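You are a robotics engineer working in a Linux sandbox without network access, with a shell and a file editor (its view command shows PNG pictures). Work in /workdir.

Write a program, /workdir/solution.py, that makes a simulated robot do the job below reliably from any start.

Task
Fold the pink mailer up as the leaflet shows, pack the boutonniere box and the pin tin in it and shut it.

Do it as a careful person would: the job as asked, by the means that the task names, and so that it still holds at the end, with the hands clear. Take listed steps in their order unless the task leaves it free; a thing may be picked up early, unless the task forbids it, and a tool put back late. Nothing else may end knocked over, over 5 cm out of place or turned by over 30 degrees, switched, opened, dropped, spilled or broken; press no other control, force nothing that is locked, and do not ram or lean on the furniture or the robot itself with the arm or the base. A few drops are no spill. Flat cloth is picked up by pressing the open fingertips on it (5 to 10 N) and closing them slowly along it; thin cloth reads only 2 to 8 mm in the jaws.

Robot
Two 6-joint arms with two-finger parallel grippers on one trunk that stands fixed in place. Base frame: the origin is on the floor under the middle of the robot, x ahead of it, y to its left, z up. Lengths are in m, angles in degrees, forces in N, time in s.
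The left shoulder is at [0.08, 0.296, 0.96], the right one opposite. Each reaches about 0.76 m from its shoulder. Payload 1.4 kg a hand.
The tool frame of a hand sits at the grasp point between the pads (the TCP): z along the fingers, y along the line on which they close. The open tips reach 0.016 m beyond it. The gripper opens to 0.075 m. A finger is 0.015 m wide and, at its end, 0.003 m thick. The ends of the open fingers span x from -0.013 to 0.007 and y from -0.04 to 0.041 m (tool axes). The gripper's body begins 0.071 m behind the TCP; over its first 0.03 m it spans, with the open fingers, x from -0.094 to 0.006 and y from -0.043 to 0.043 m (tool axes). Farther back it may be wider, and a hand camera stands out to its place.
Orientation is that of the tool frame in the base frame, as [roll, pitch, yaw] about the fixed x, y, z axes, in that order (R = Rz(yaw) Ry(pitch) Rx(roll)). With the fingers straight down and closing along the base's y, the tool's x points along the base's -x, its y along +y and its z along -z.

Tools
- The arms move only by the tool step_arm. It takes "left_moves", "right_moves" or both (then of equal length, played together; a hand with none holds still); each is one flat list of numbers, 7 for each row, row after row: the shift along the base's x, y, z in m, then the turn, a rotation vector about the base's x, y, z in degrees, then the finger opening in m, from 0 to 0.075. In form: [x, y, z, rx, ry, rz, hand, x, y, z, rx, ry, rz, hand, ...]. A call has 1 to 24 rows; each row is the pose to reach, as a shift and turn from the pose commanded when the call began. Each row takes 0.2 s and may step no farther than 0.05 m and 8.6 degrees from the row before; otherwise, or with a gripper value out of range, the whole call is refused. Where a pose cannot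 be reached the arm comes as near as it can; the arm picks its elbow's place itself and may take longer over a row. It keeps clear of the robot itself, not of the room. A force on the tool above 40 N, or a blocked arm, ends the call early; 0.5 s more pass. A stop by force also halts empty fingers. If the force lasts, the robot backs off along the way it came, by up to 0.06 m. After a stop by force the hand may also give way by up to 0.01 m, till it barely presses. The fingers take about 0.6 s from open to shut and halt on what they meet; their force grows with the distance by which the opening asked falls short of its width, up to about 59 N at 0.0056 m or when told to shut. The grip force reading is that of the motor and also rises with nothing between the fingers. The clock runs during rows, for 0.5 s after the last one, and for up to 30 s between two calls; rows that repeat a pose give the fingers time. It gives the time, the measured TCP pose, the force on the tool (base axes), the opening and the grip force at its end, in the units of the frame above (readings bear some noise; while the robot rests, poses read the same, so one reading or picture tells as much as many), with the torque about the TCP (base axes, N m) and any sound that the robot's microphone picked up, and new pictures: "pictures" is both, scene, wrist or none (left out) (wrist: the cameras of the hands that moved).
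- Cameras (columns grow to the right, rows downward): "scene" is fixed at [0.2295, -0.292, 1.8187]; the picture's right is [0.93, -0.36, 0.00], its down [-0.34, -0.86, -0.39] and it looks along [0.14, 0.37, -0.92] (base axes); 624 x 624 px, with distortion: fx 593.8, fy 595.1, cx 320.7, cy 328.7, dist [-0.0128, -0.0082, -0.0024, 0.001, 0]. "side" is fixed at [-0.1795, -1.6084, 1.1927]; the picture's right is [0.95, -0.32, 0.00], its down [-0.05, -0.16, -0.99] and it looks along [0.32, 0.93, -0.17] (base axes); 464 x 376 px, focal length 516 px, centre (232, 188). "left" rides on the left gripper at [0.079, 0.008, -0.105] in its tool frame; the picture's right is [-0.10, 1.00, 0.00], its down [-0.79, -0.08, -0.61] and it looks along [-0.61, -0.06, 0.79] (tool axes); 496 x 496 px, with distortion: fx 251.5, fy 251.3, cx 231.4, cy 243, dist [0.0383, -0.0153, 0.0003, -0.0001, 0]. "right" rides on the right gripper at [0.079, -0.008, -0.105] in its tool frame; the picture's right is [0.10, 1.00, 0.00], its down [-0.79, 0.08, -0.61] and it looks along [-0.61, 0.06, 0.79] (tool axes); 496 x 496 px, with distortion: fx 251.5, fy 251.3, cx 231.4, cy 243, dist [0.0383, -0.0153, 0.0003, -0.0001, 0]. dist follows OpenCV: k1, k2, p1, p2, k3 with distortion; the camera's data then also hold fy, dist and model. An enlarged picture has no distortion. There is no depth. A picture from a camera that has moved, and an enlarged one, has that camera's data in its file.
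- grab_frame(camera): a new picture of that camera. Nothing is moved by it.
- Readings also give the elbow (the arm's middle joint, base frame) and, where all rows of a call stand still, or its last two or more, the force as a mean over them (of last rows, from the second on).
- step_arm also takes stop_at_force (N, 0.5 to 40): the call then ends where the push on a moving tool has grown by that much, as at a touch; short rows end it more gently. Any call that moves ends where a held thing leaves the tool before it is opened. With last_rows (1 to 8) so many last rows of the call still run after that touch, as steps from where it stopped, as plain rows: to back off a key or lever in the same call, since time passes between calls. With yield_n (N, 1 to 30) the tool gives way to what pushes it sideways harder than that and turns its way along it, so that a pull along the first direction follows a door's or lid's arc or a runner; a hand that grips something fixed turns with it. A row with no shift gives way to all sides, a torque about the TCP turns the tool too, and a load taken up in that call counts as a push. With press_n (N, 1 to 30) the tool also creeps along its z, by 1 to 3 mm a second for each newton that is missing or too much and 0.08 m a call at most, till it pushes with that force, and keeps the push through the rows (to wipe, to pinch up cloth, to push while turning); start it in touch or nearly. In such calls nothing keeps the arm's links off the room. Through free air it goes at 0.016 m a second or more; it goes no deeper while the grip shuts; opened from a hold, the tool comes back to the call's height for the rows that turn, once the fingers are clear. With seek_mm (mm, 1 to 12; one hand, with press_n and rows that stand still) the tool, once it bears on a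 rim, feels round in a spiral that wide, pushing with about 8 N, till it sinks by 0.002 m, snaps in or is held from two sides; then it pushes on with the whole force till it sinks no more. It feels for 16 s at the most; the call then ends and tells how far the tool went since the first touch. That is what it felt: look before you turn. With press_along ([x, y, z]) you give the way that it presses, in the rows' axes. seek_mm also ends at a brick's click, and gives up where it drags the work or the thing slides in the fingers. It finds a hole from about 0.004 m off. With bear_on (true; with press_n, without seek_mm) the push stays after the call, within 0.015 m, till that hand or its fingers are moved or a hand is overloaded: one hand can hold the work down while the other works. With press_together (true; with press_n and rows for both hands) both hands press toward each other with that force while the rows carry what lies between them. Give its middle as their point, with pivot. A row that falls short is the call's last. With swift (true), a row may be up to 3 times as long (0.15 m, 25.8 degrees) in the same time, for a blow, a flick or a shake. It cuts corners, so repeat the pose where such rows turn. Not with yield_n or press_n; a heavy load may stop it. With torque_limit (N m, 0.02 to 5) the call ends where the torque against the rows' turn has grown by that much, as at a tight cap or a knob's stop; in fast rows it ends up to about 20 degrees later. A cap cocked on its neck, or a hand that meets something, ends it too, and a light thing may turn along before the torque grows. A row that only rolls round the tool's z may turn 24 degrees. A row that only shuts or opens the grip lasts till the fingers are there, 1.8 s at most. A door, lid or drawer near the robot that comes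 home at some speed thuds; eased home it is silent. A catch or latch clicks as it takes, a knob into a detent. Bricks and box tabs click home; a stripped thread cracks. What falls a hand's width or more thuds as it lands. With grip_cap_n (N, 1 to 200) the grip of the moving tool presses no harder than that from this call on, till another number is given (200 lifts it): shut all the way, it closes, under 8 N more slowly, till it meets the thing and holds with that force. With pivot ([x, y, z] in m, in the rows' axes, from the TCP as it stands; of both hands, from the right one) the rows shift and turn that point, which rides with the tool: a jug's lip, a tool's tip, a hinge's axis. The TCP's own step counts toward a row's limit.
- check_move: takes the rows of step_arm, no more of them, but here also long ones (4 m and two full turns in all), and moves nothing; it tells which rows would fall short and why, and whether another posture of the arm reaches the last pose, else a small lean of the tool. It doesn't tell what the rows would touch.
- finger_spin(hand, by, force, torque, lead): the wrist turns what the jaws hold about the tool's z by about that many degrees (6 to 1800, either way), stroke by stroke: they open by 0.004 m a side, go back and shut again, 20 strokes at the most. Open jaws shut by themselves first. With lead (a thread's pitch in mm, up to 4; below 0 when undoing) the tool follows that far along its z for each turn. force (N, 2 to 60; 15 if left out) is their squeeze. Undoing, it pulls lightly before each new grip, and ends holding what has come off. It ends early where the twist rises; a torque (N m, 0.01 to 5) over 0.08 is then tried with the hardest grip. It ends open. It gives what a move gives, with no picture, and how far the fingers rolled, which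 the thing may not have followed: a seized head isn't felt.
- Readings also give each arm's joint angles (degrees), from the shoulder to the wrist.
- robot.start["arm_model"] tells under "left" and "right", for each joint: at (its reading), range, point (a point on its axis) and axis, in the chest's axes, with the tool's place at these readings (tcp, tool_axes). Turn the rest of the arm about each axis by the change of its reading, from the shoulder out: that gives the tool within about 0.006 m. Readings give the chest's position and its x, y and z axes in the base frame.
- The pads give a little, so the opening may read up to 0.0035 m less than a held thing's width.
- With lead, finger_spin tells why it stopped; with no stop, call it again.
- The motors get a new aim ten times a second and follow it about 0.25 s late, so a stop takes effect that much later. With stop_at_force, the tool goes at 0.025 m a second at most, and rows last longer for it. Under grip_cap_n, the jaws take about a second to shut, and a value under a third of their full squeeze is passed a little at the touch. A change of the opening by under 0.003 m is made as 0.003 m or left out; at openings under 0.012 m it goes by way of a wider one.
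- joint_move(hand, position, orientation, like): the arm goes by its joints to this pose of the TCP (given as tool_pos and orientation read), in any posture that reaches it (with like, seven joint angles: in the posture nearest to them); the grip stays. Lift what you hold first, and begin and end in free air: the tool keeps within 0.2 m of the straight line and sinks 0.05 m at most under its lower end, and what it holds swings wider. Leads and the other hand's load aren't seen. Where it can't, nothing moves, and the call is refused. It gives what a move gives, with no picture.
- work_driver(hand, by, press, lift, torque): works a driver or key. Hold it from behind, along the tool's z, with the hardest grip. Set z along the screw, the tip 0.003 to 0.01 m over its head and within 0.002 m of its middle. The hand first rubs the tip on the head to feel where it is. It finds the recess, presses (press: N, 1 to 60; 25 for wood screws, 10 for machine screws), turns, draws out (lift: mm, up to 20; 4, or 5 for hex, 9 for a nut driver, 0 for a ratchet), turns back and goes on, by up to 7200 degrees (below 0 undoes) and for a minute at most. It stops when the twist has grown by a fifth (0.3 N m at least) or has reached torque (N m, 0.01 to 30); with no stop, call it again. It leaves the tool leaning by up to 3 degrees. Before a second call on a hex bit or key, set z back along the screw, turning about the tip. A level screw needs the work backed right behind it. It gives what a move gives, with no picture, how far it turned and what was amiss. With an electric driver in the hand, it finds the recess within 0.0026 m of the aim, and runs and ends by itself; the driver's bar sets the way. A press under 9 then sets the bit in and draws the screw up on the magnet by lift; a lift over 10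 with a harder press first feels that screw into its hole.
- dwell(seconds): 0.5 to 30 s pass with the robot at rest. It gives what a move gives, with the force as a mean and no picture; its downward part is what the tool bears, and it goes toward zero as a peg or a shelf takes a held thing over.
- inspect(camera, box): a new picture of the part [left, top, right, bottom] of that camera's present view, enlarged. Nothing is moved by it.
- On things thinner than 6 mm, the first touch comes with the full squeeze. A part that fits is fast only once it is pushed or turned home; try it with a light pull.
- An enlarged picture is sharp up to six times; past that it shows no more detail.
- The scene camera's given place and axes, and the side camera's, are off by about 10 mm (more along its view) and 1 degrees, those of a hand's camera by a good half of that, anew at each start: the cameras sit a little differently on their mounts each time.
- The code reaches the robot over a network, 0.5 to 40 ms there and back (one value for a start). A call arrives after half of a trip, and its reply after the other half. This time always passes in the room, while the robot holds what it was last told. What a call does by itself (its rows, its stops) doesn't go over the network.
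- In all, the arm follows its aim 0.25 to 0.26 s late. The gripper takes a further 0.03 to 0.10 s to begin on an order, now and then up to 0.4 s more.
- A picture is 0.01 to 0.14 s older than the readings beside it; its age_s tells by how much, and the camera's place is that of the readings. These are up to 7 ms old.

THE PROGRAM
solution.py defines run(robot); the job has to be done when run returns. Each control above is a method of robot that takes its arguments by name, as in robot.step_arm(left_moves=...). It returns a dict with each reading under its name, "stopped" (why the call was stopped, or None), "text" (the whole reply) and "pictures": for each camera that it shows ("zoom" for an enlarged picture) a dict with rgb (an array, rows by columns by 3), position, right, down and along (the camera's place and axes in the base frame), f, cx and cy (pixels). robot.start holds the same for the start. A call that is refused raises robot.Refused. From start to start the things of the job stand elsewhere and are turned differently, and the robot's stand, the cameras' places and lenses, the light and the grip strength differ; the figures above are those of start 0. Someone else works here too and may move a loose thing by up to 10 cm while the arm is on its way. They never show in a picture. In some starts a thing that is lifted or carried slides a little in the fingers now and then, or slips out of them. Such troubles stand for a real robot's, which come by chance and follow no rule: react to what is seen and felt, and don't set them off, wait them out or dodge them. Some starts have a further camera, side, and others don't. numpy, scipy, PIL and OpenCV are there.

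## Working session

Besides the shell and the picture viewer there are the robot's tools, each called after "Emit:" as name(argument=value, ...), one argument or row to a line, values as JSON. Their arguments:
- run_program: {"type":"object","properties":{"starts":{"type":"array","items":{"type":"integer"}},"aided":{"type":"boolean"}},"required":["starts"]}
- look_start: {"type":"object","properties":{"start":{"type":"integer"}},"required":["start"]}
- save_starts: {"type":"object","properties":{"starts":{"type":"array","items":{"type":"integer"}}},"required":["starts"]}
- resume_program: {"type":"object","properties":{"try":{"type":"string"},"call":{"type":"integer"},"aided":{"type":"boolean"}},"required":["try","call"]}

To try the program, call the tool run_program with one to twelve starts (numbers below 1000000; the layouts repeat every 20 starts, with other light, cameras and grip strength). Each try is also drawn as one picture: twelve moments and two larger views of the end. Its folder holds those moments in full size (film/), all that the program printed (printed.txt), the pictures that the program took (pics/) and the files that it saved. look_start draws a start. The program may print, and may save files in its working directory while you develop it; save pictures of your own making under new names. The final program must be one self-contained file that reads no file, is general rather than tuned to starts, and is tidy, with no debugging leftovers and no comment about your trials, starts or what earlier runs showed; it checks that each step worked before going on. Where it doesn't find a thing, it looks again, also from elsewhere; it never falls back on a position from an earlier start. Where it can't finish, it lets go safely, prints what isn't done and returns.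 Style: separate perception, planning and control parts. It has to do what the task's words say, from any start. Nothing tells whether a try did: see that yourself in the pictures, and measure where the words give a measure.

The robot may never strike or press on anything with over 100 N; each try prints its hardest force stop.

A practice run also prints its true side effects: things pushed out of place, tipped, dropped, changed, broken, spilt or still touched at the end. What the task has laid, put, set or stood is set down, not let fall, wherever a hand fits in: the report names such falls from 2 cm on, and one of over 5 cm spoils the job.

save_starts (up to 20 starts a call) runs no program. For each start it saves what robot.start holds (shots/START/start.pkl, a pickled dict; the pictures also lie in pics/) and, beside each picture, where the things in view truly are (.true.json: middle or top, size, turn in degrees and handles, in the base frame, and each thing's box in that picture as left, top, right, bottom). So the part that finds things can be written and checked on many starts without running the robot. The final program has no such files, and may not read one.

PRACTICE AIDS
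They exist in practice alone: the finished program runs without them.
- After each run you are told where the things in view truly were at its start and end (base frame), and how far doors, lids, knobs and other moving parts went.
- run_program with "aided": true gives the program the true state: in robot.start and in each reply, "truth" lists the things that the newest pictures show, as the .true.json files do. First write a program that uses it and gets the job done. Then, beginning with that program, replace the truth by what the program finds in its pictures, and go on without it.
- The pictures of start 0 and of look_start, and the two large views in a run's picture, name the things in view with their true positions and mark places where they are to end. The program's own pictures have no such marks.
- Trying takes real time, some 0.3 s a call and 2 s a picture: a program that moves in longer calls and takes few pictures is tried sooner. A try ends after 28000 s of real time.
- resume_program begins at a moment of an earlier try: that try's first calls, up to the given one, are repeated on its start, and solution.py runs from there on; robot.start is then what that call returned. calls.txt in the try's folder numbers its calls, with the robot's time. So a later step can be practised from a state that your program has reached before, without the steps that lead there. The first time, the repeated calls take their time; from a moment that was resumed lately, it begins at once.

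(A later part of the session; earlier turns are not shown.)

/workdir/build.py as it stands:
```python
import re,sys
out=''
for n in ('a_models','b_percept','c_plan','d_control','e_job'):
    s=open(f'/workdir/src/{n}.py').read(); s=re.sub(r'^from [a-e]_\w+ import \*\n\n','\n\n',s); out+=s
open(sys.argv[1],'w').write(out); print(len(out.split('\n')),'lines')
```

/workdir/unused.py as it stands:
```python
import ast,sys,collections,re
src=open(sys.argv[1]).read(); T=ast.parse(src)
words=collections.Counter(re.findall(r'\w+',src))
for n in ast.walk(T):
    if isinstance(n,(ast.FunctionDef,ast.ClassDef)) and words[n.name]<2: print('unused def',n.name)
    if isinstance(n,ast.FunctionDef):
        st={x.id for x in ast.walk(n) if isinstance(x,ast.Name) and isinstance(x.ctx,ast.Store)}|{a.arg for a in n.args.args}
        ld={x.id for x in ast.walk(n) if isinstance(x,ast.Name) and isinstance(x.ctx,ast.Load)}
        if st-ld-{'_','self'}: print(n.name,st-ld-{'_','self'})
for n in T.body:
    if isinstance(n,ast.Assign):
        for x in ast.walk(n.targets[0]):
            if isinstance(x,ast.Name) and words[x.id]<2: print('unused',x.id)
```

View /workdir/m72.png

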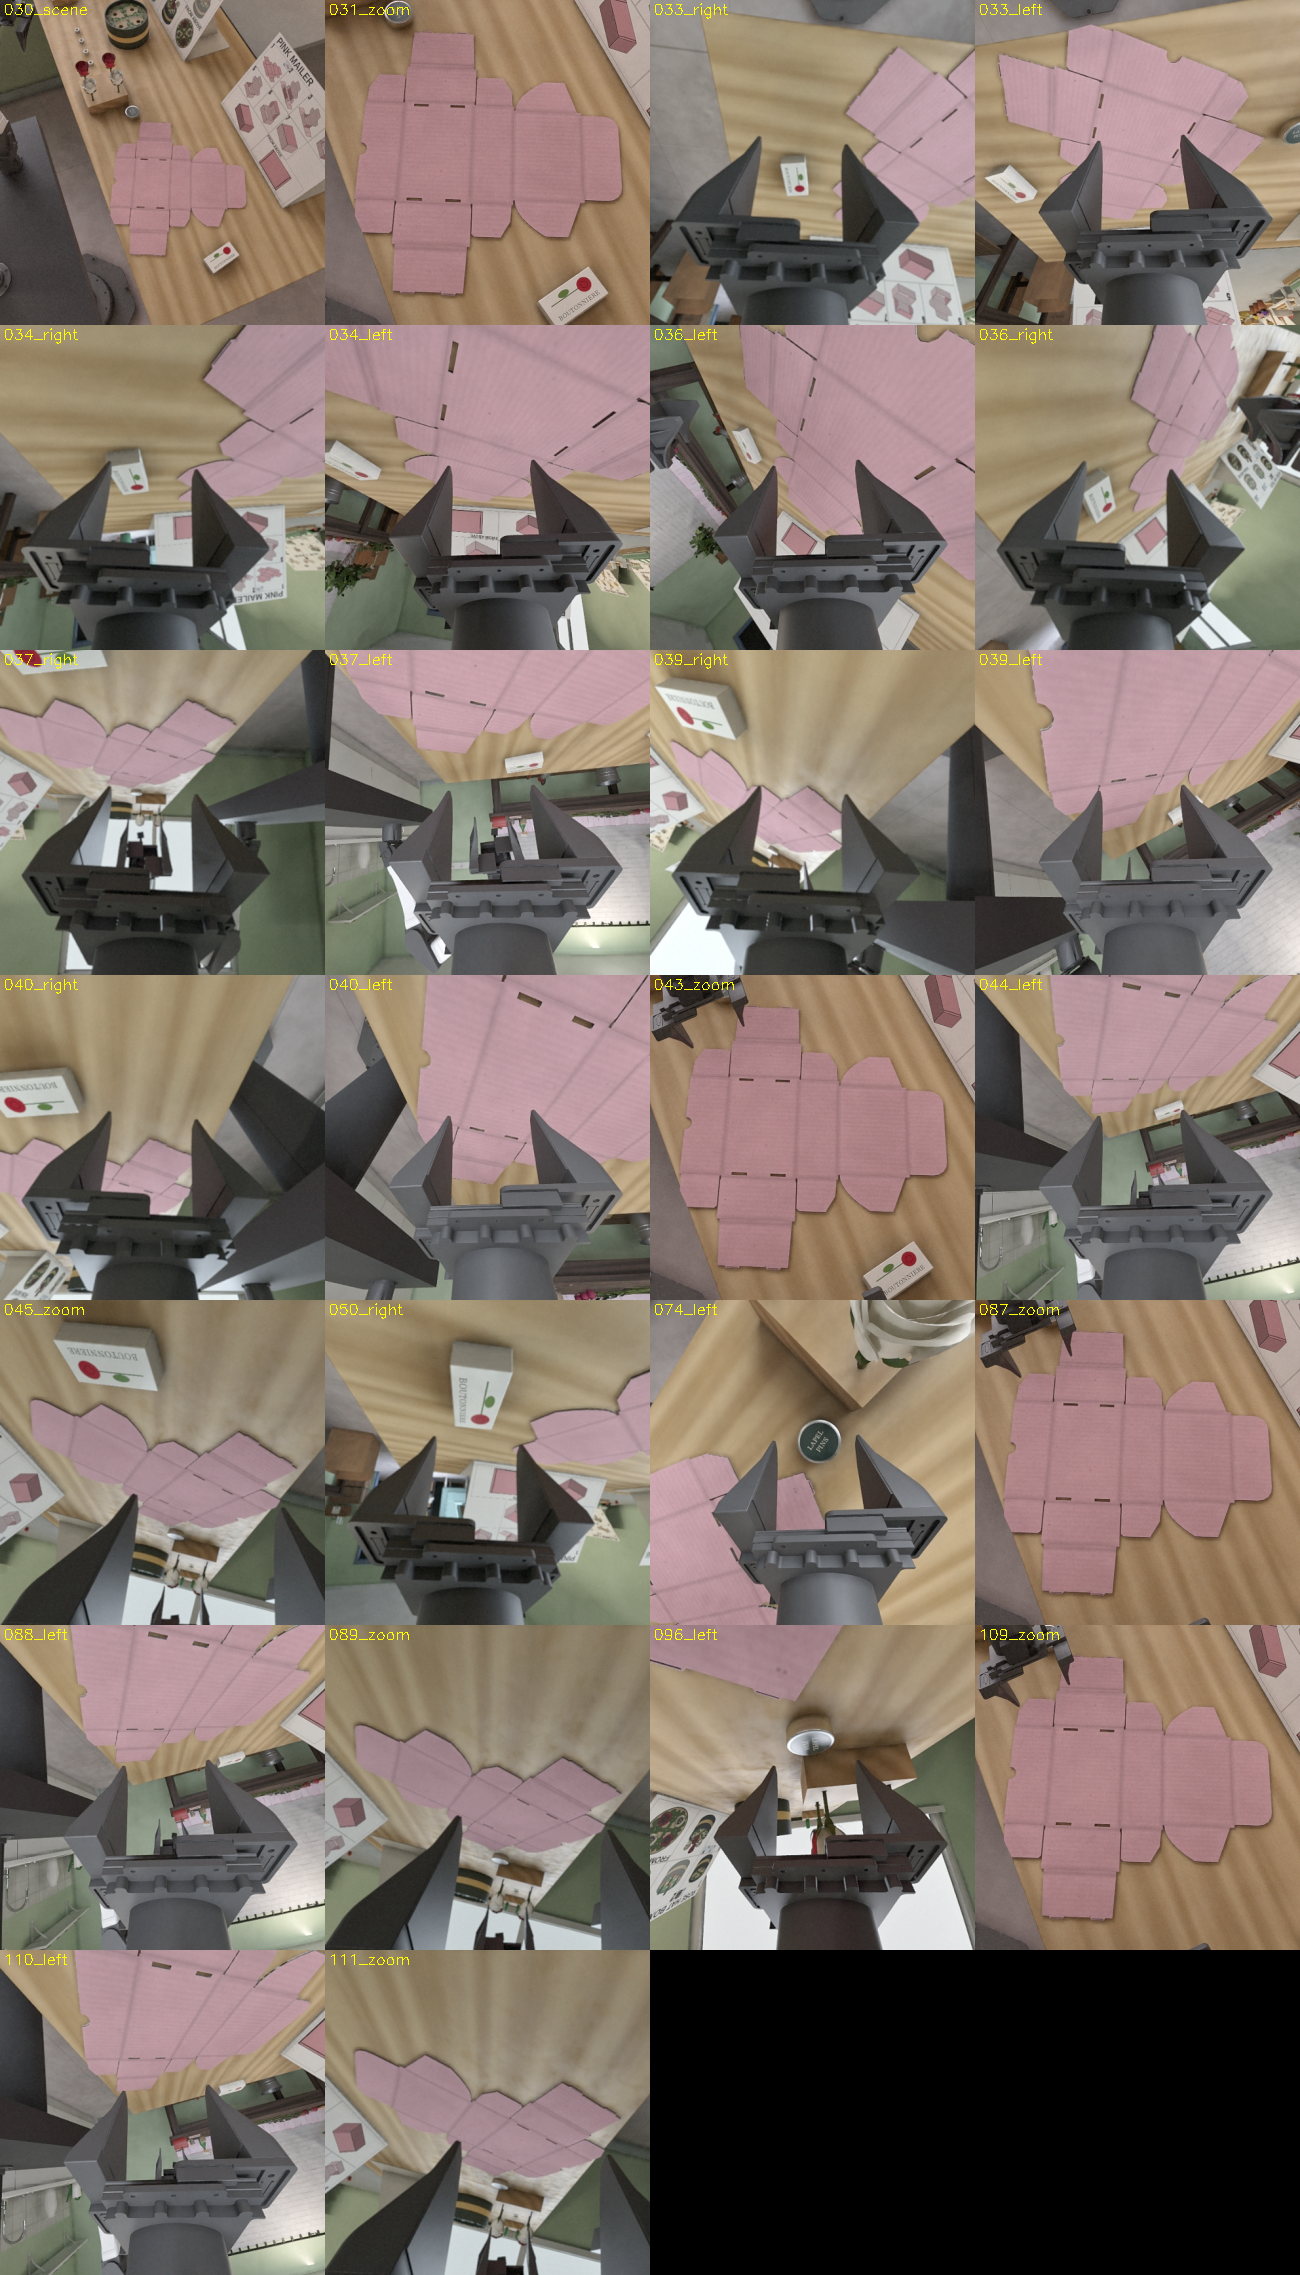

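```bash
cd /workdir && python3 build.py /tmp/sol_new.py && python3 unused.py /tmp/sol_new.py; diff <(cat src_086/*.py) <(cat src/*.py); cat dv_jam.py; cat t72.py
```

```text
2643 lines
1204a1205,1210
> def steepest(hand, angles):
>     """The back wall's angle from which the wing above it catches the side wall as that swings by."""
>     room = on_panel(angles, hand[0] + "W", [175, 132 * SIDE[hand], CARD])[0] - 55
>     return angles["B"] + room / 2.1
> 
> 
2221c2227
<                           "B", (88, 40, 104), 85, 78, L=(0, -40, 12), lBE=(-14, -26, 2), rBE=(-14, -26, 2))
---
>                           "B", (88, 40, 104), 85, 78, L=(2, -36, 20), lBE=(-14, -26, 2), rBE=(-14, -26, 2))
2319,2320c2325,2328
<         self.achieve("a wing stands in the side wall's way", hand, act, check,
<                      lambda: self.angle(wing) < 4, lambda: self.angle(wing) < 10)
---
>         def clear():
>             return self.angle(wing) < 4 and ("B" not in self.eyes.fixed or steepest(hand, self.belief.angles) > 90)
> 
>         self.achieve("a wing stands in the side wall's way", hand, act, check, clear, lambda: self.angle(wing) < 10)
2322,2325c2330,2332
<     def square_walls(self, hand):
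<         """A side wall closes only between upright walls. The back wall must stop just short of
<         square, or the wing above it catches the side wall as it swings by."""
<         arms, s, goal, bows = self.arms, SIDE[hand], 88.5, [5.0]
---
>     def lean_back_wall(self, hand, low, high):
>         """Draw or push the lid by its tuck till the back wall, if it is still free, rests between two angles."""
>         arms, s, goal, bows = self.arms, SIDE[hand], min(88.5, high - 0.5), [5.0]
2346c2353
<         def check_back():
---
>         def check():
2348c2355,2363
<             bows.append(np.clip(bows[-1] + 2 * (goal - self.angle("B")), 0, 16))
---
>             bows.append(np.clip(bows[-1] + 1.5 * (goal - 1.5 - self.angle("B")), 0, 16))
> 
>         if "B" not in self.eyes.fixed:
>             self.achieve("the back wall leans out", hand, set_back, check,
>                          lambda: low < self.angle("B") < high, lambda: self.angle("B") > low - 4, tries=4)
> 
>     def square_walls(self, hand, most=91):
>         """A side wall closes only between upright walls. The back wall is to stay under an angle."""
>         arms, s, most = self.arms, SIDE[hand], min(91, most)
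2362,2363c2377
<         self.achieve("the back wall leans out", hand, set_back, check_back,
<                      lambda: 86.5 < self.angle("B") < 91, lambda: self.angle("B") > 82, tries=4)
---
>         self.lean_back_wall(hand, min(85.5, most - 4), most)
2374a2389
>             self.lean_back_wall(hand, 0, steepest(hand, self.belief.angles))
2385c2400
<             self.square_walls(hand)
---
>             self.square_walls(hand, steepest(hand, self.belief.angles))
import sys
sys.path.insert(0,'/workdir')
import dev
from dev import *
def adopt(job,robot,hand):
    PX=dev.PX; job.arms=Arms(PX,job.belief); job.planner.failures=dict.fromkeys(HINGES,0)
    d=vec(1,4,0.3) if hand=='left' else vec(-4.5,-9.5,-1)
    for c in ('left','right','scene'): PX.grab_frame(camera=c)
    for k,a in PX.A.items(): job.belief.expect(k,a,1.5)
    job.belief.expect_pose(PX.pose+d,2,1); job.holder=OTHER[hand]
    dev.log('TRUE',PX.pose,{k:v for k,v in PX.A.items() if abs(v)>0.2})
    job.look(hand)
def run(robot):
    hand='left' if robot.start['left_tool_pos'][2]>robot.start['right_tool_pos'][2] else 'right'
    def extra(job):
        adopt(job,robot,hand); dev.trace('crease')
        sq=Job.square_walls; Job.square_walls=lambda s,h: None
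        bo=Hands.back_off
        def back_off(s,*h):
            bo(s,*h); dev.log('after',dev.peek(hand),dev.PX.pose); raise Unfinished('x')
        Hands.back_off=back_off
        w0=Arms.wait
        def wait(s,t):
            if t==8: raise Unfinished('creased')
            w0(s,t)
        Arms.wait=wait
        try: job.side_wall(hand)
        except Unfinished as e: print(e)
    dev.run(robot,resume=('087_start62' if hand=='left' else '087_start78',7),extra=extra)
import sys; sys.argv=sys.argv[:1]
from dev import *
job,*_=load('runs/087_start72/ck1.z'); P=job.planner; P.failures=dict.fromkeys(HINGES,0)
l,s,m=P.arrange(job.belief.pose,job.belief.angles,job.places); print(l,s,{k.name:v for k,v in m.items()})
print(P.leans(TIN,m[TIN]))
for pl in ((465,402),(456,414),(456,429)):
    for b in (-25,-12,0,10,20,35): print(pl,b,np.round(P.grasps(TIN,vec(*pl,0),[b])[:3]).astype(int).tolist(),end=' | ')
    print()
```

```bash
cd /workdir && grep -n "def \|^class " src/c_plan.py src/e_job.py; cat dev.py | head -120
```

```text
src/c_plan.py:13:class Aim(NamedTuple):
src/c_plan.py:24:    def plus(self, *shift):
src/c_plan.py:27:    def back(self, distance):
src/c_plan.py:30:    def level(self, z):
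src/c_plan.py:33:    def pushing(self, force):
src/c_plan.py:36:    def opened(self, width):
src/c_plan.py:39:    def riding(self, panel, before, after):
src/c_plan.py:44:    def tool(self, frame):
src/c_plan.py:49:    def hand(self, frame):
src/c_plan.py:54:def sin(a):
src/c_plan.py:58:def cos(a):
src/c_plan.py:62:def standoff(axes, normal):
src/c_plan.py:67:def near_finger(axes):
src/c_plan.py:72:def side_of(flap):
src/c_plan.py:79:def prise_path(flap, hand, back):
src/c_plan.py:90:    def path(roll):
src/c_plan.py:95:def scoop_path(flap, angle, back):
src/c_plan.py:102:    def path(u):
src/c_plan.py:109:def scoop_entry(flap, angle, back):
src/c_plan.py:113:def lift_path(held, wing, angles):
src/c_plan.py:117:    def path(a):
src/c_plan.py:122:def behind_lid(hand, wall):
src/c_plan.py:128:    def path(a):
src/c_plan.py:134:def front_path(hand, angle):
src/c_plan.py:139:    def path(a):
src/c_plan.py:154:def ear_path(hand, wall, angles):
src/c_plan.py:158:    def path(a):
src/c_plan.py:167:def wall_path(hand, stages):
src/c_plan.py:173:    def path(u):
src/c_plan.py:186:def raise_stages(inner):
src/c_plan.py:192:def crease_stages(outer, top, inner):
src/c_plan.py:204:def roll_stages(outer, top, inner):
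src/c_plan.py:217:def unwing_path(hand, angles):
src/c_plan.py:221:    def path(u):
src/c_plan.py:227:def steepest(hand, angles):
src/c_plan.py:233:def tuck_hook(hand, wall, lid):
src/c_plan.py:239:def wing_path(hand, angles):
src/c_plan.py:243:    def path(a):
src/c_plan.py:252:def tuck_grip(hand, lid, tuck):
src/c_plan.py:258:def shut_path(hand, lid, tuck):
src/c_plan.py:262:    def least(floor, more):
src/c_plan.py:270:    def path(u):
src/c_plan.py:283:def lid_home_path(hand, width):
src/c_plan.py:285:    def path(a):
src/c_plan.py:296:def thing_points(thing, pose):
src/c_plan.py:301:def grasp(thing, place, yaw, back):
src/c_plan.py:305:def berth(thing, stray):
src/c_plan.py:314:def raised(pose, angles):
src/c_plan.py:321:def near_pose(pose, goal, shift, turn):
src/c_plan.py:325:def glide(start, goal, count):
src/c_plan.py:330:class Slide(NamedTuple):
src/c_plan.py:340:class Planner:
src/c_plan.py:343:    def __init__(self, belief, room):
src/c_plan.py:348:    def margin(self, hand, aim, frame, obstacles=None):
src/c_plan.py:359:    def farthest(self, start, goal, angles):
src/c_plan.py:361:        def room(pose):
src/c_plan.py:370:    def best_back(self, hand, aims, backs, liked, obstacles=None):
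src/c_plan.py:375:    def prise(self, flap, pose, angles):
src/c_plan.py:377:        def aims(back):
src/c_plan.py:386:    def lift(self, wing, pose):
src/c_plan.py:388:        def merit(back):
src/c_plan.py:398:    def slides(self, pose, goal, angles, flaps):
src/c_plan.py:402:        def aims(back):
src/c_plan.py:418:    def lid_room(self, hand, pose):
src/c_plan.py:424:    def arrange(self, pose, angles, places):
src/c_plan.py:442:    def work_area(self, pose, slide, lifter):
src/c_plan.py:471:    def grasps(self, thing, pose, backs, obstacles=None):
src/c_plan.py:481:    def leans(self, thing, spot):
src/c_plan.py:485:    def halt(self, thing, place, spot, x=380):
src/c_plan.py:492:    def release(self, thing, spot, grip, back):
src/c_plan.py:498:    def drawing(self, thing, pose, obstacles):
src/c_plan.py:500:        def at(back):
src/c_plan.py:512:    def way_for(self, thing, pose):
src/c_plan.py:517:    def standing_card(self):
src/c_plan.py:521:    def may_stay(self, thing, pose, area):
src/c_plan.py:526:    def parking(self, thing, area=None):
src/e_job.py:8:class Unfinished(Exception):
src/e_job.py:12:class OutOfReach(Unfinished):
src/e_job.py:16:class Hands:
src/e_job.py:19:    def __init__(self, robot):
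src/e_job.py:24:    def angle(self, hinge):
src/e_job.py:27:    def about(self, hinge, doubt):
src/e_job.py:30:    def picture(self, camera):
src/e_job.py:33:    def look(self, *hands, shift=2.5, **doubts):
src/e_job.py:36:    def glance(self, hand, shift=0.7, **doubts):
src/e_job.py:39:    def withdraw(self, *hands):
src/e_job.py:50:    def approach(self, hand, aim, height=150.0):
src/e_job.py:60:    def holding(self, hand, aim, force, lead_in=25.0, height=150.0):
src/e_job.py:72:    def pressing(self, hand, aim, force):
src/e_job.py:82:    def back_off(self, *hands):
src/e_job.py:89:    def achieve(self, what, hand, act, check, good, enough=None, tries=3):
src/e_job.py:105:    def bend(self, what, hand, act, hinge, doubt, good, enough, **others):
src/e_job.py:111:class Job(Hands):
src/e_job.py:112:    def __init__(self, robot):
src/e_job.py:116:    def steps(self):
src/e_job.py:135:    def stand_aside(self):
src/e_job.py:142:    def come_in(self):
src/e_job.py:145:    def calibrate(self):
src/e_job.py:160:    def survey(self):
src/e_job.py:187:    def seek(self, camera, thing, middle, span):
src/e_job.py:192:    def locate(self, thing):
src/e_job.py:211:    def holds(self, thing):
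src/e_job.py:214:    def pick(self, thing, backs, least=-25):
src/e_job.py:258:    def draw_in(self, thing, aim, way, beyond):
src/e_job.py:269:    def set_down(self, thing, aim, frame=None):
src/e_job.py:283:    def park(self, thing, spot):
src/e_job.py:296:    def pack(self, thing):
src/e_job.py:318:    def carry_in(self, thing, grip):
src/e_job.py:337:    def prise(self, flap, good=17):
src/e_job.py:342:        def act():
src/e_job.py:346:            def at(roll, width, jaws, force=20):
src/e_job.py:369:    def scoop(self, flap, back):
src/e_job.py:373:        def at(u, *shift):
src/e_job.py:382:    def drag(self, slide):
src/e_job.py:399:    def lies_at(self, goal, shift, turn):
src/e_job.py:402:    def position(self):
src/e_job.py:420:    def swing_lid(self, top, seconds, rest):
src/e_job.py:434:    def lift_lid(self):
src/e_job.py:440:        def lift():
src/e_job.py:464:    def bring_out(self, x, shift, turn):
src/e_job.py:475:    def loosen_walls(self):
src/e_job.py:480:    def back_wall(self):
src/e_job.py:490:    def front_wall(self):
src/e_job.py:493:        def act():
src/e_job.py:513:    def front_gripped(self, hand):
src/e_job.py:527:    def recentre(self, offset=WORLD, shift=18, turn=6):
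src/e_job.py:542:    def base_held(self, hand):
src/e_job.py:545:    def ear(self, hand, wall):
src/e_job.py:548:        def act():
src/e_job.py:562:    def first_ears(self):
src/e_job.py:569:    def flatten_wing(self, hand):
src/e_job.py:572:        def act():
src/e_job.py:582:        def check():
src/e_job.py:586:        def clear():
src/e_job.py:591:    def lean_back_wall(self, hand, low, high):
src/e_job.py:595:        def set_back():
src/e_job.py:614:        def check():
src/e_job.py:622:    def square_walls(self, hand, most=91):
src/e_job.py:626:        def push_front():
src/e_job.py:627:            def at(a):
src/e_job.py:641:    def side_wall(self, hand):
src/e_job.py:646:        def folds():
src/e_job.py:649:        def stand_up():
src/e_job.py:660:        def crease():
src/e_job.py:673:        def roll():
src/e_job.py:687:        def check_roll():
src/e_job.py:697:        def latched():
src/e_job.py:700:        def check_crease():
src/e_job.py:720:    def near(self, hand, aim):
src/e_job.py:727:    def latch(self, hand, astride):
src/e_job.py:752:    def top_held(self, hand):
src/e_job.py:756:    def first_side(self):
src/e_job.py:765:    def second_side(self):
src/e_job.py:773:    def wings(self):
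src/e_job.py:779:            def act():
src/e_job.py:795:    def shut(self):
src/e_job.py:798:        def crease_tuck():
src/e_job.py:818:        def swing():
src/e_job.py:832:        def press():
src/e_job.py:833:            def at(a):
src/e_job.py:844:        def check_swing():
src/e_job.py:865:    def find_again(self):
src/e_job.py:879:    def do(self, step):
src/e_job.py:893:def run(robot):
"""dev harness: logs belief against truth, keeps checkpoints and looks"""
import sys,os,re,pickle,time,glob,traceback,inspect as insp,zlib
sys.path.insert(0,'/workdir/src'); sys.path.insert(0,'/workdir')
import numpy as np, cv2
import e_job as E
from e_job import *
from lib import short
np.set_printoptions(suppress=True,linewidth=200,precision=1)
LOG=None
def log(*a):
    LOG.write(f"[{PX.n} t{PX.t:.0f}] "+' '.join(str(x) for x in a)+'\n'); LOG.flush()
def where(skip=2):
    return '>'.join([f.function for f in insp.stack()[skip:] if f.filename.endswith('e_job.py') and f.function not in('do','<lambda>','achieve','bend','look','glance')][::-1][-3:])
class Proxy:
    def __init__(s,robot,n=0): s.r=robot; s.start=robot.start; s.Refused=robot.Refused; s.n=n; s.t=robot.start.get('t',0); s.T={}; s.A={}; s.shots=[]; s.things={}; s.pose=None
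    def __getattr__(s,k):
        if k.startswith('__'): raise AttributeError(k)
        f=getattr(s.r,k)
        def g(**a):
            s.n+=1
            try: r=f(**a)
            except s.Refused as e:
                log('REFUSED',k,str(e)[:200],where()); raise
            s.t=r.get('t',s.t)
            if k=='check_move':
                if 'fall short' in r['text']: log('check',r['text'][:150].replace('\n',' / '))
                return r
            odd=[l for l in r['text'].split('\n') if re.search('stopped in|can: row|heard',l)]
            if odd or r.get('stopped'):
                msg=re.sub(r'.*as far as the arm can: row \d+ |short by','',' / '.join(odd))[-110:]; key=(re.sub(r'[\d.]+','',msg),where())
                if key!=s.__dict__.get('key') or s.n>s.kn+2 or r.get('stopped'): log('NOTE',str(r.get('stopped') or '')[:100],msg,where())
                s.key,s.kn=key,s.n
            if r.get('pictures') and 'truth' in r: s.track(r['truth'])
            if r.get('pictures'): s.shots.append((k,a.get('camera'),r))
            return r
        return g
    def track(s,truth):
        T={short(t['name'].replace('pink mailer ','')).replace('lid','L').replace('pink mailer','base'):t for t in truth}
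        for k,v in T.items():
            if 'now' in v and k in PANELS: s.A[k]=v['now']
            if k in(BOX.name,TIN.name): s.things[k]=vec(v['centre'][0]*1000,v['centre'][1]*1000,v['yaw'],v['centre'][2]*1000-730)
        s.T=T
        def cen(k):
            P=np.array(PANELS[k][3]); c=(P.min(0)+P.max(0))/2
            return {'lW':(176.5,101),'rW':(176.5,-101),'lI':(0,192),'rI':(0,-192)}.get(k,(np.sign(c[0])*87.7,np.sign(c[1])*110) if k[-1]=='E' else c)
        ks=[k for k in T if k in PANELS and all(c in T for c in lineage(k))]
        if len(ks)<3:
            if 'base' in T: s.pose=vec(*np.array(T['base']['centre'][:2])*1000,wrap(T['base']['yaw']+90))
            return
        A=np.array([on_panel(s.A,k,[*cen(k),1.5])[:2] for k in ks]); B=np.array([T[k]['centre'][:2] for k in ks])*1000
        a=A-A.mean(0); b=B-B.mean(0); th=np.degrees(np.arctan2((a[:,0]*b[:,1]-a[:,1]*b[:,0]).sum(),(a*b).sum()))
        s.pose=vec(*(B.mean(0)-rz(th)[:2,:2]@A.mean(0)),th)
def pack(r):
    r={k:v for k,v in r.items() if k not in('text',)}
    r['pictures']={k:{**p,'rgb':cv2.imencode('.png',p['rgb'])[1]} for k,p in r['pictures'].items()}; return r
def unpack(r):
    return {**r,'pictures':{k:{**p,'rgb':cv2.imdecode(p['rgb'],1)} for k,p in r['pictures'].items()}}
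def report(b):
    A=b.angles; s=' '.join(f"{k}={A[k]:.0f}"+(f"({PX.A[k]:.0f}{'' if k in PX.T else '?'}{'!' if abs(PX.A[k]-A[k])>6 else ''})" if k in PX.A and abs(PX.A[k]-A[k])>1.5 else '') for k in HINGES if abs(A[k])>2.5 or abs(PX.A.get(k,0))>2.5)
    return f"{b.pose} d{b.pose-PX.pose if PX.pose is not None else ''} {s}"
PEEK=''; UPGRADE=None
def peek(hand):
    seen=set()
    for c in ('scene',hand): PX.r.Refused; PX.grab_frame(camera=c); seen|=set(PX.T)
    return ' '.join(f"{k}={PX.A[k]:.0f}" for k in HINGES if k in seen and abs(PX.A.get(k,0))>3)
def patch():
    look0=Eyes.look; upd0=Belief.update; shares=[]
    def update(s,v,d):
        r=upd0(s,v,d); shares.append(np.round(np.array(r)*100).astype(int).tolist()); return r
    Belief.update=update
    def look(s,reply,cameras,shift,doubts):
        b=s.belief; pre=(b.x.copy(),b.P.copy(),dict(b.seen_at),set(s.fixed)); PX.shots=[]; shares.clear(); t=time.process_time()
        v=look0(s,reply,cameras,shift,doubts); t=time.process_time()-t
        log('look',where(),''.join(c[0] for c in cameras),*shares,report(b),f'cpu{t:.1f}')
        pickle.dump(dict(pre=pre,post=(b.x.copy(),b.P.copy()),reply={k:x for k,x in reply.items() if k!='pictures'},cameras=cameras,shift=shift,doubts=doubts,shots=[(k,c,pack(r)) for k,c,r in PX.shots],A=dict(PX.A),seen=set(PX.T),pose=PX.pose,where=where()),open(f'looks/{PX.n:04d}.pkl','wb'))
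        return v
    Eyes.look=look
    touch0=Arms.touch
    def touch(s,hand,aim,frame=None):
        r=touch0(s,hand,aim,frame); log('touch',where(),hand[0],aim.tip,'tip',s.tip(hand,aim.finger),'F',s.reply[hand+'_wrist_force']); return r
    Arms.touch=touch
    jaws0=Arms.jaws
    def jaws(s,hand,width,cap=200):
        r=jaws0(s,hand,width,cap); log('jaws',where(),hand[0],width,cap,f'-> {r:.1f}',peek(hand) if PEEK and re.search(PEEK,where()) and width<10 else ''); return r
    Arms.jaws=jaws
    fol0=Arms.follow
    def follow(s,hand,path,stations,**k):
        stations=list(stations); r=fol0(s,hand,path,stations,**k); a=path(stations[-1]); log('follow',where(),hand[0],'aim',a.tip,'tip',s.tip(hand,a.finger),'lead',r,'F',s.reply[hand+'_wrist_force']); return r
    Arms.follow=follow
    ft0=E.find_thing
    def find(view,thing,middle,span,floor=0.0):
        r=ft0(view,thing,middle,span,floor); log('find',where(),thing.name[:3],view.hand,r,'true',PX.things.get(thing.name)); return r
    E.find_thing=find
    bo0=Hands.back_off
    def back_off(s,*h):
        log('BACK OFF',h,where(),str(sys.exc_info()[1])[:100]); return bo0(s,*h)
    Hands.back_off=back_off
def sig(r): return ' '.join(f'{x:.2f}' for x in [r['t'],*r['left_joint angles'],*r['right_joint angles']])
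def save(job,name):
    open(name[:-1]+'sig','w').write(sig(job.arms.reply))
    keep=job.arms.robot; job.arms.robot=job.eyes.robot=None; reply=job.arms.reply; job.arms.reply={k:v for k,v in reply.items() if k!='pictures'}
    open(name,'wb').write(zlib.compress(pickle.dumps((job,PX.n,PX.A,PX.things)),1)); job.arms.robot=job.eyes.robot=keep; job.arms.reply=reply
def load(name): return pickle.loads(zlib.decompress(open(name,'rb').read()))
def run(robot,upto=99,resume=None,extra=None):
    """resume: (try folder, step index)"""
    global LOG,PX
    LOG=open('log.txt','w'); os.makedirs('looks',exist_ok=True); PX=Proxy(robot); patch(); first=0
    if robot.start.get('t',0)>0 and not resume:
        nums=lambda t:np.array(re.findall(r'-?[\d.]+',t),float); key=nums(sig(robot.start))
        f=min(sorted(glob.glob('/workdir/runs/*/ck*.sig')),key=lambda f:np.abs(nums(open(f).read())-key).sum()); resume=(os.path.basename(os.path.dirname(f)),int(re.findall(r'ck(\d+)',f)[-1]))
        print('resumed',resume)
    if resume:
        job,PX.n,PX.A,PX.things=load(f'/workdir/runs/{resume[0]}/ck{resume[1]}.z'); first=resume[1]; job.arms.robot=job.eyes.robot=PX
        if UPGRADE: UPGRADE(job)
    else: job=Job(PX)
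    if extra: return extra(job)
    for i,(name,step) in list(enumerate(job.steps()))[first:]:
        if i>first or not resume: save(job,f'ck{i}.z')
        log('=====',i,name)
        if i>upto: break
```

```bash
cd /workdir && sed -n 1,330p src/e_job.py
```

```text
from d_control import *

# ======================================================================================
# The job
# ======================================================================================


class Unfinished(Exception):
    """A step could not be done."""


class OutOfReach(Unfinished):
    """No grasp of a thing is to be had where it lies."""


class Hands:
    """What all steps share: looking, going out and back, holding the card down, trying again."""

    def __init__(self, robot):
        self.belief = Belief({hand: Chain(robot.start, hand) for hand in SIDE})
        self.arms, self.eyes = Arms(robot, self.belief), Eyes(robot, self.belief)
        self.planner, self.holder = None, None

    def angle(self, hinge):
        return self.belief.angles[hinge]

    def about(self, hinge, doubt):
        return self.angle(hinge), self.angle(hinge) - doubt, self.angle(hinge) + doubt

    def picture(self, camera):
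        return self.eyes.whole(camera, self.arms.reply)

    def look(self, *hands, shift=2.5, **doubts):
        return self.eyes.look(self.arms.reply, ["scene", *hands], shift, doubts)

    def glance(self, hand, shift=0.7, **doubts):
        return self.eyes.look(self.arms.reply, [hand], shift, doubts)[0]

    def withdraw(self, *hands):
        """Up, and out to where the hand's camera overlooks the mailer."""
        ways, middle = {}, self.planner.home[1] if self.planner else 0
        for hand in hands:
            station = Aim(vec(380, middle + 225 * SIDE[hand], 175), jaws_along(hand, 35, 10), OPEN)
            ways[hand] = self.arms.way_over(hand, station, 175, WORLD)
        self.arms.play(ways, grip_cap_n=200)
        for hand in hands:
            self.arms.resync(hand)
            self.arms.trail[hand] = [self.arms.sent[hand]]

    def approach(self, hand, aim, height=150.0):
        """Go to an aim near the card and check from there that the card lies as believed."""
        self.arms.over(hand, aim, height)
        self.arms.move(hand, [aim] * 2)
        before = self.belief.pose
        self.glance(hand)
        if norm((self.belief.pose - before) * [1, 1, 3]) > 20:
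            raise Blocked("the mailer has moved")

    @contextmanager
    def holding(self, hand, aim, force, lead_in=25.0, height=150.0):
        """Keep the card from sliding: a shut finger comes in along its axis and presses on it."""
        aim = aim._replace(tip=aim.tip + standoff(aim.axes, UP))
        self.approach(hand, aim.back(lead_in), height)
        self.arms.move(hand, [aim.back(15)], step=12)
        aim = self.arms.touch(hand, aim)
        with self.pressing(hand, aim, force):
            yield
        self.arms.move(hand, [aim.plus(0, 0, 8).back(lead_in)], step=20)
        self.withdraw(hand)

    @contextmanager
    def pressing(self, hand, aim, force):
        force = vec(*force)
        self.arms.move(hand, [aim.pushing(force * k) for k in (0.25, 0.5, 0.75, 1)], step=6)
        self.holder = hand
        yield
        self.holder = None
        self.arms.move(hand, [aim.pushing(force * k) for k in (0.75, 0.5, 0.25, 0)], step=6)
        if not aim.width:
            self.arms.move(hand, [aim.plus(0, 0, 8)], step=5)

    def back_off(self, *hands):
        """After a mishap: the working hand goes back the way it came, then the one that holds."""
        for hand in sorted(hands, key=lambda hand: hand == self.holder):
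            self.arms.retreat(hand)
        if self.holder in hands:
            self.holder = None

    def achieve(self, what, hand, act, check, good, enough=None, tries=3):
        """Act and look till the result is good; after the last try, enough will do."""
        start = self.belief.pose
        for _ in range(tries):
            if good():
                return
            if self.holder and not near_pose(self.belief.pose, start, 11, 4.5):
                raise Blocked("the mailer has slid from under the hand")
            try:
                act()
            except Blocked:
                self.back_off(hand)
            check()
        if not (enough or good)():
            raise Unfinished(what)

    def bend(self, what, hand, act, hinge, doubt, good, enough, **others):
        """Work a hinge till it rests at an angle that is good, or in the end at least enough."""
        self.achieve(what, hand, act, lambda: self.look(hand, **{hinge: doubt}, **others),
                     lambda: self.angle(hinge) >= good, lambda: self.angle(hinge) >= enough)


class Job(Hands):
    def __init__(self, robot):
        super().__init__(robot)
        self.places, self.first, self.stray = {}, LEFT, None

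    def steps(self):
        return [
            ("find the mailer", self.survey),
            ("slide the mailer before the robot", self.position),
            ("lift the lid", self.lift_lid),
            ("loosen the walls from the table", self.loosen_walls),
            ("fold up the back wall", self.back_wall),
            ("fold up the front wall", self.front_wall),
            ("fold in the first two ears", self.first_ears),
            ("fold in the other ears and roll the first side wall", self.first_side),
            ("roll the second side wall", self.second_side),
            ("pack the boutonniere box", lambda: self.pack(BOX)),
            ("pack the pin tin", lambda: self.pack(TIN)),
            ("fold in the lid's wings", self.wings),
            ("tuck in and shut the lid", self.shut),
        ]

    # ---- Looking round

    def stand_aside(self):
        ways = {}
        for hand, s in SIDE.items():
            p, R, _ = self.arms.sent[hand]
            ways[hand] = [(vec(*p[:2], max(p[2], 965)), R, OPEN), (vec(170, 600 * s, 990), rz(60 * s) @ DOWN, OPEN)]
        self.arms.play(ways)

    def come_in(self):
        self.arms.play({hand: [(vec(360, 200 * s, 970), DOWN, OPEN)] for hand, s in SIDE.items()})

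    def calibrate(self):
        """Show both hands' cameras the blank from several postures. Returns how well it fitted."""
        views = {hand: [] for hand in SIDE}
        for x, y, z, jaws, lean in [(360, 140, 130, jaws_across, (0, 0)), (420, 120, 70, jaws_across, (25, 10)),
                                    (400, 160, 90, jaws_across, (5, 45)), (420, 120, 150, jaws_along, (45, 0)),
                                    (360, 140, 70, jaws_along, (25, 25)), (380, 160, 70, jaws_along, (5, 0))]:
            self.arms.play({hand: [(*Aim(vec(x, y * s, z), jaws(hand, *lean)).tool(WORLD), OPEN)] * 2
                            for hand, s in SIDE.items()}, picture=True)
            for hand in SIDE:
                views[hand].append(View(hand, self.arms.reply["pictures"][hand], self.arms.reply))
        for hand in SIDE:
            self.belief.see_fingertips(views[hand])
        shares = [[self.belief.see(view) for view in pair] for pair in zip(*views.values())]
        return np.median(shares, 0).min()

    def survey(self):
        blank = self.belief.clone()
        for _ in range(3):
            self.belief.adopt(blank)
            self.stand_aside()
            scene = self.picture("scene")
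            self.belief.expect_pose(vec(400, 0, 0), 50, 20)
            self.belief.expect_pose(self.belief.search(scene, range(-180, 180, 5)), 12, 3)
            share = self.belief.see(scene)
            self.look(shift=0)
            self.come_in()
            if share > 0.4 and self.calibrate() > 0.5:
                break
            self.withdraw(*SIDE)
        else:
            raise Unfinished("the flat mailer is not to be seen")
        self.withdraw(*SIDE)
        self.belief.place(scene)
        covers = [to_world(self.belief.pose, corner_points(name)) for name in NAMES]
        for thing in (BOX, TIN):
            self.places[thing] = find_thing(scene, thing, (450, 60), (320, 480))
            if self.places[thing] is None:
                self.locate(thing)
            covers.append(thing_points(thing, self.places[thing]))
        self.planner = Planner(self.belief, Room(scene, covers))
        self.look(*SIDE)

    def seek(self, camera, thing, middle, span):
        """A thing's place in a new picture, or None. What looks like it among the flowers is not it."""
        place, room = find_thing(self.picture(camera), thing, middle, span), self.planner and self.planner.room
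        return None if place is None or room and room.read(room.distance, place) < -8 else place

    def locate(self, thing):
        """Find the box or the tin on the table: as the arms stand, with them aside, then by hand."""
        hand, table = thing.packer, ((450, 60), (320, 480))
        place = self.seek("scene", thing, *table)
        if place is None:
            self.stand_aside()
            place = self.seek("scene", thing, *table)
            self.come_in()
            for x, y in ((400, 300), (310, 300), (500, 300), (400, 150)):
                if place is None:
                    self.arms.move(hand, [Aim(vec(x, y * SIDE[hand], 230), jaws_across(hand), OPEN)] * 2, WORLD)
                    place = self.seek(hand, thing, (x + 40, y * SIDE[hand]), (200, 200))
            self.withdraw(*SIDE)
        if place is None:
            raise Unfinished(f"the {thing.name} is not to be seen")
        self.places[thing] = place

    # ---- Carrying the box and the tin

    def holds(self, thing):
        return abs(self.arms.width(thing.packer) - thing.width) < 5

    def pick(self, thing, backs, least=-25):
        """Take a thing from the table with one of some leans back, in a grasp that leaves at least
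        so much room, and lift it a little. Returns the grasp and its lean back. Where the hand's
        camera cannot make the thing out, a second look from above has to do."""
        hand, arms, checked, draws = thing.packer, self.arms, False, [0, 8, -10]
        for _ in range(8):
            place, card = self.places[thing], raised(self.belief.pose, self.belief.angles)
            choices = [choice for choice in self.planner.grasps(thing, place, backs, card)[:5] if choice[0] > least]
            drawing = None if choices and choices[0][0] > 12 else self.planner.drawing(thing, place, card)
            if drawing and draws:
                self.draw_in(thing, *drawing, draws.pop(0))
                continue
            if not choices:
                self.withdraw(hand)
                raise OutOfReach(f"the {thing.name} is out of reach")
            reached = (c for c in choices if arms.can_reach(hand, grasp(thing, place, *c[1:]), 175, WORLD))
            _, yaw, back = next(reached, choices[0])
            above = grasp(thing, place, yaw, back).plus(0, 0, 55)
            arms.over(hand, above, 175, WORLD)
            arms.move(hand, [above] * 2, WORLD)
            view = self.picture(hand)
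            self.belief.see(view)
            seen = find_thing(view, thing, place[:2], (50, 50))
            if seen is None and checked:
                seen = place
            if seen is not None:
                self.places[thing], turn = seen, wrap(seen[2] - place[2], 180)
                if norm(seen[:2] - place[:2]) > 25 or abs(turn) > 15:
                    continue
                aim = grasp(thing, seen, yaw + turn, back)
                arms.move(hand, [aim.plus(0, 0, 35), aim.plus(0, 0, 6)], WORLD, step=12)
                arms.settle(hand, aim, WORLD)
                arms.jaws(hand, thing.width - 16, 15)
                aim = aim._replace(jaws=thing.width - 16)
                if self.holds(thing):
                    arms.move(hand, [aim.plus(0, 0, 18)], WORLD, step=10)
                if self.holds(thing):
                    return aim, back
                arms.jaws(hand, OPEN)
            self.withdraw(hand)
            self.locate(thing)
            checked = norm(self.places[thing][:2] - place[:2]) < 8
        raise Unfinished(f"the {thing.name} could not be picked up")

    def draw_in(self, thing, aim, way, beyond):
        """Press the fingertips on a thing that lies too far out, so far beyond its middle, and draw it nearer."""
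        hand, arms = thing.packer, self.arms
        arms.over(hand, aim.plus(0, 0, 30), 120, WORLD)
        aim = arms.touch(hand, aim.plus(*way / norm(way) * -beyond), WORLD)
        pressed, eased = aim.pushing((0, 0, -9)), aim.plus(*way * 0.9)
        arms.move(hand, [pressed, pressed.plus(*way), eased, eased.plus(0, 0, 35)], WORLD, step=8)
        self.withdraw(hand)
        self.look()
        self.locate(thing)

    def set_down(self, thing, aim, frame=None):
        """Lower a carried thing and let go. Returns whether it was still in the fingers."""
        hand, arms = thing.packer, self.arms
        aim = aim._replace(jaws=thing.width - 16)
        if self.holds(thing):
            arms.resync(hand)
            arms.move(hand, [aim.plus(0, 0, 12)], frame, step=12)
            arms.settle(hand, aim.plus(0, 0, 1), frame)
        held = self.holds(thing)
        arms.jaws(hand, thing.width + 8)
        arms.move(hand, [aim.opened(thing.width + 8).plus(0, 0, 85)], frame, step=12)
        self.withdraw(hand)
        return held

    def park(self, thing, spot):
        """Move a thing out of the way of the folding, to where it can be packed from."""
        hand, backs = thing.packer, self.planner.leans(thing, spot)
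        halt = self.planner.halt(thing, self.places[thing], spot)
        if halt is not None:
            self.park(thing, halt)
        aim, back = self.pick(thing, backs)
        end = self.planner.release(thing, spot, aim, back)
        self.arms.move(hand, [aim.plus(0, 0, 22), end.plus(0, 0, 22)], WORLD, step=20, turn=6)
        self.places[thing] = spot
        if not self.set_down(thing, end, WORLD):
            self.locate(thing)

    def pack(self, thing):
        """A thing that has no good grasp where it lies is first set down at a handier place."""
        for attempt in range(5):
            place = self.places[thing]
            self.recentre(self.planner.way_for(thing, place))
            try:
                aim, _ = self.pick(thing, [35], -6 if attempt < 3 else -25)
            except OutOfReach:
                if norm(self.places[thing][:2] - place[:2]) < 20:
                    self.park(thing, next(self.planner.parking(thing), place))
                continue
            held = self.carry_in(thing, aim)
            scene = self.look()[0]
            if held:
                return
            seen = find_thing(scene, thing, self.belief.pose[:2], (40, 60), CARD)
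            if seen is not None:
                self.stray = vec(*to_local(self.belief.pose, seen)[:2], seen[2] - self.belief.pose[2])
                return
            self.locate(thing)
        raise Unfinished(f"the {thing.name} is not in the mailer")

    def carry_in(self, thing, grip):
        """Bring a thing low beside the mailer, lift it over the wall and set it down inside.
        Returns whether it stayed in the fingers."""
        hand, arms, end = thing.packer, self.arms, berth(thing, self.stray)
        beside = end._replace(tip=vec(-8, 225 * SIDE[hand], thing.hold + 25))
        outward = max(0, 225 - SIDE[hand] * to_local(self.belief.pose, grip.tip)[1]) * SIDE[hand]
        way = [arms.row_for(hand, grip.plus(0, y, 25), WORLD) for y in (0, outward)]
        arms.play({hand: [*way, arms.row_for(hand, beside)]}, 20, 6)
        self.look()
        if not self.holds(thing):
            arms.jaws(hand, OPEN)
            self.withdraw(hand)
            return False
```

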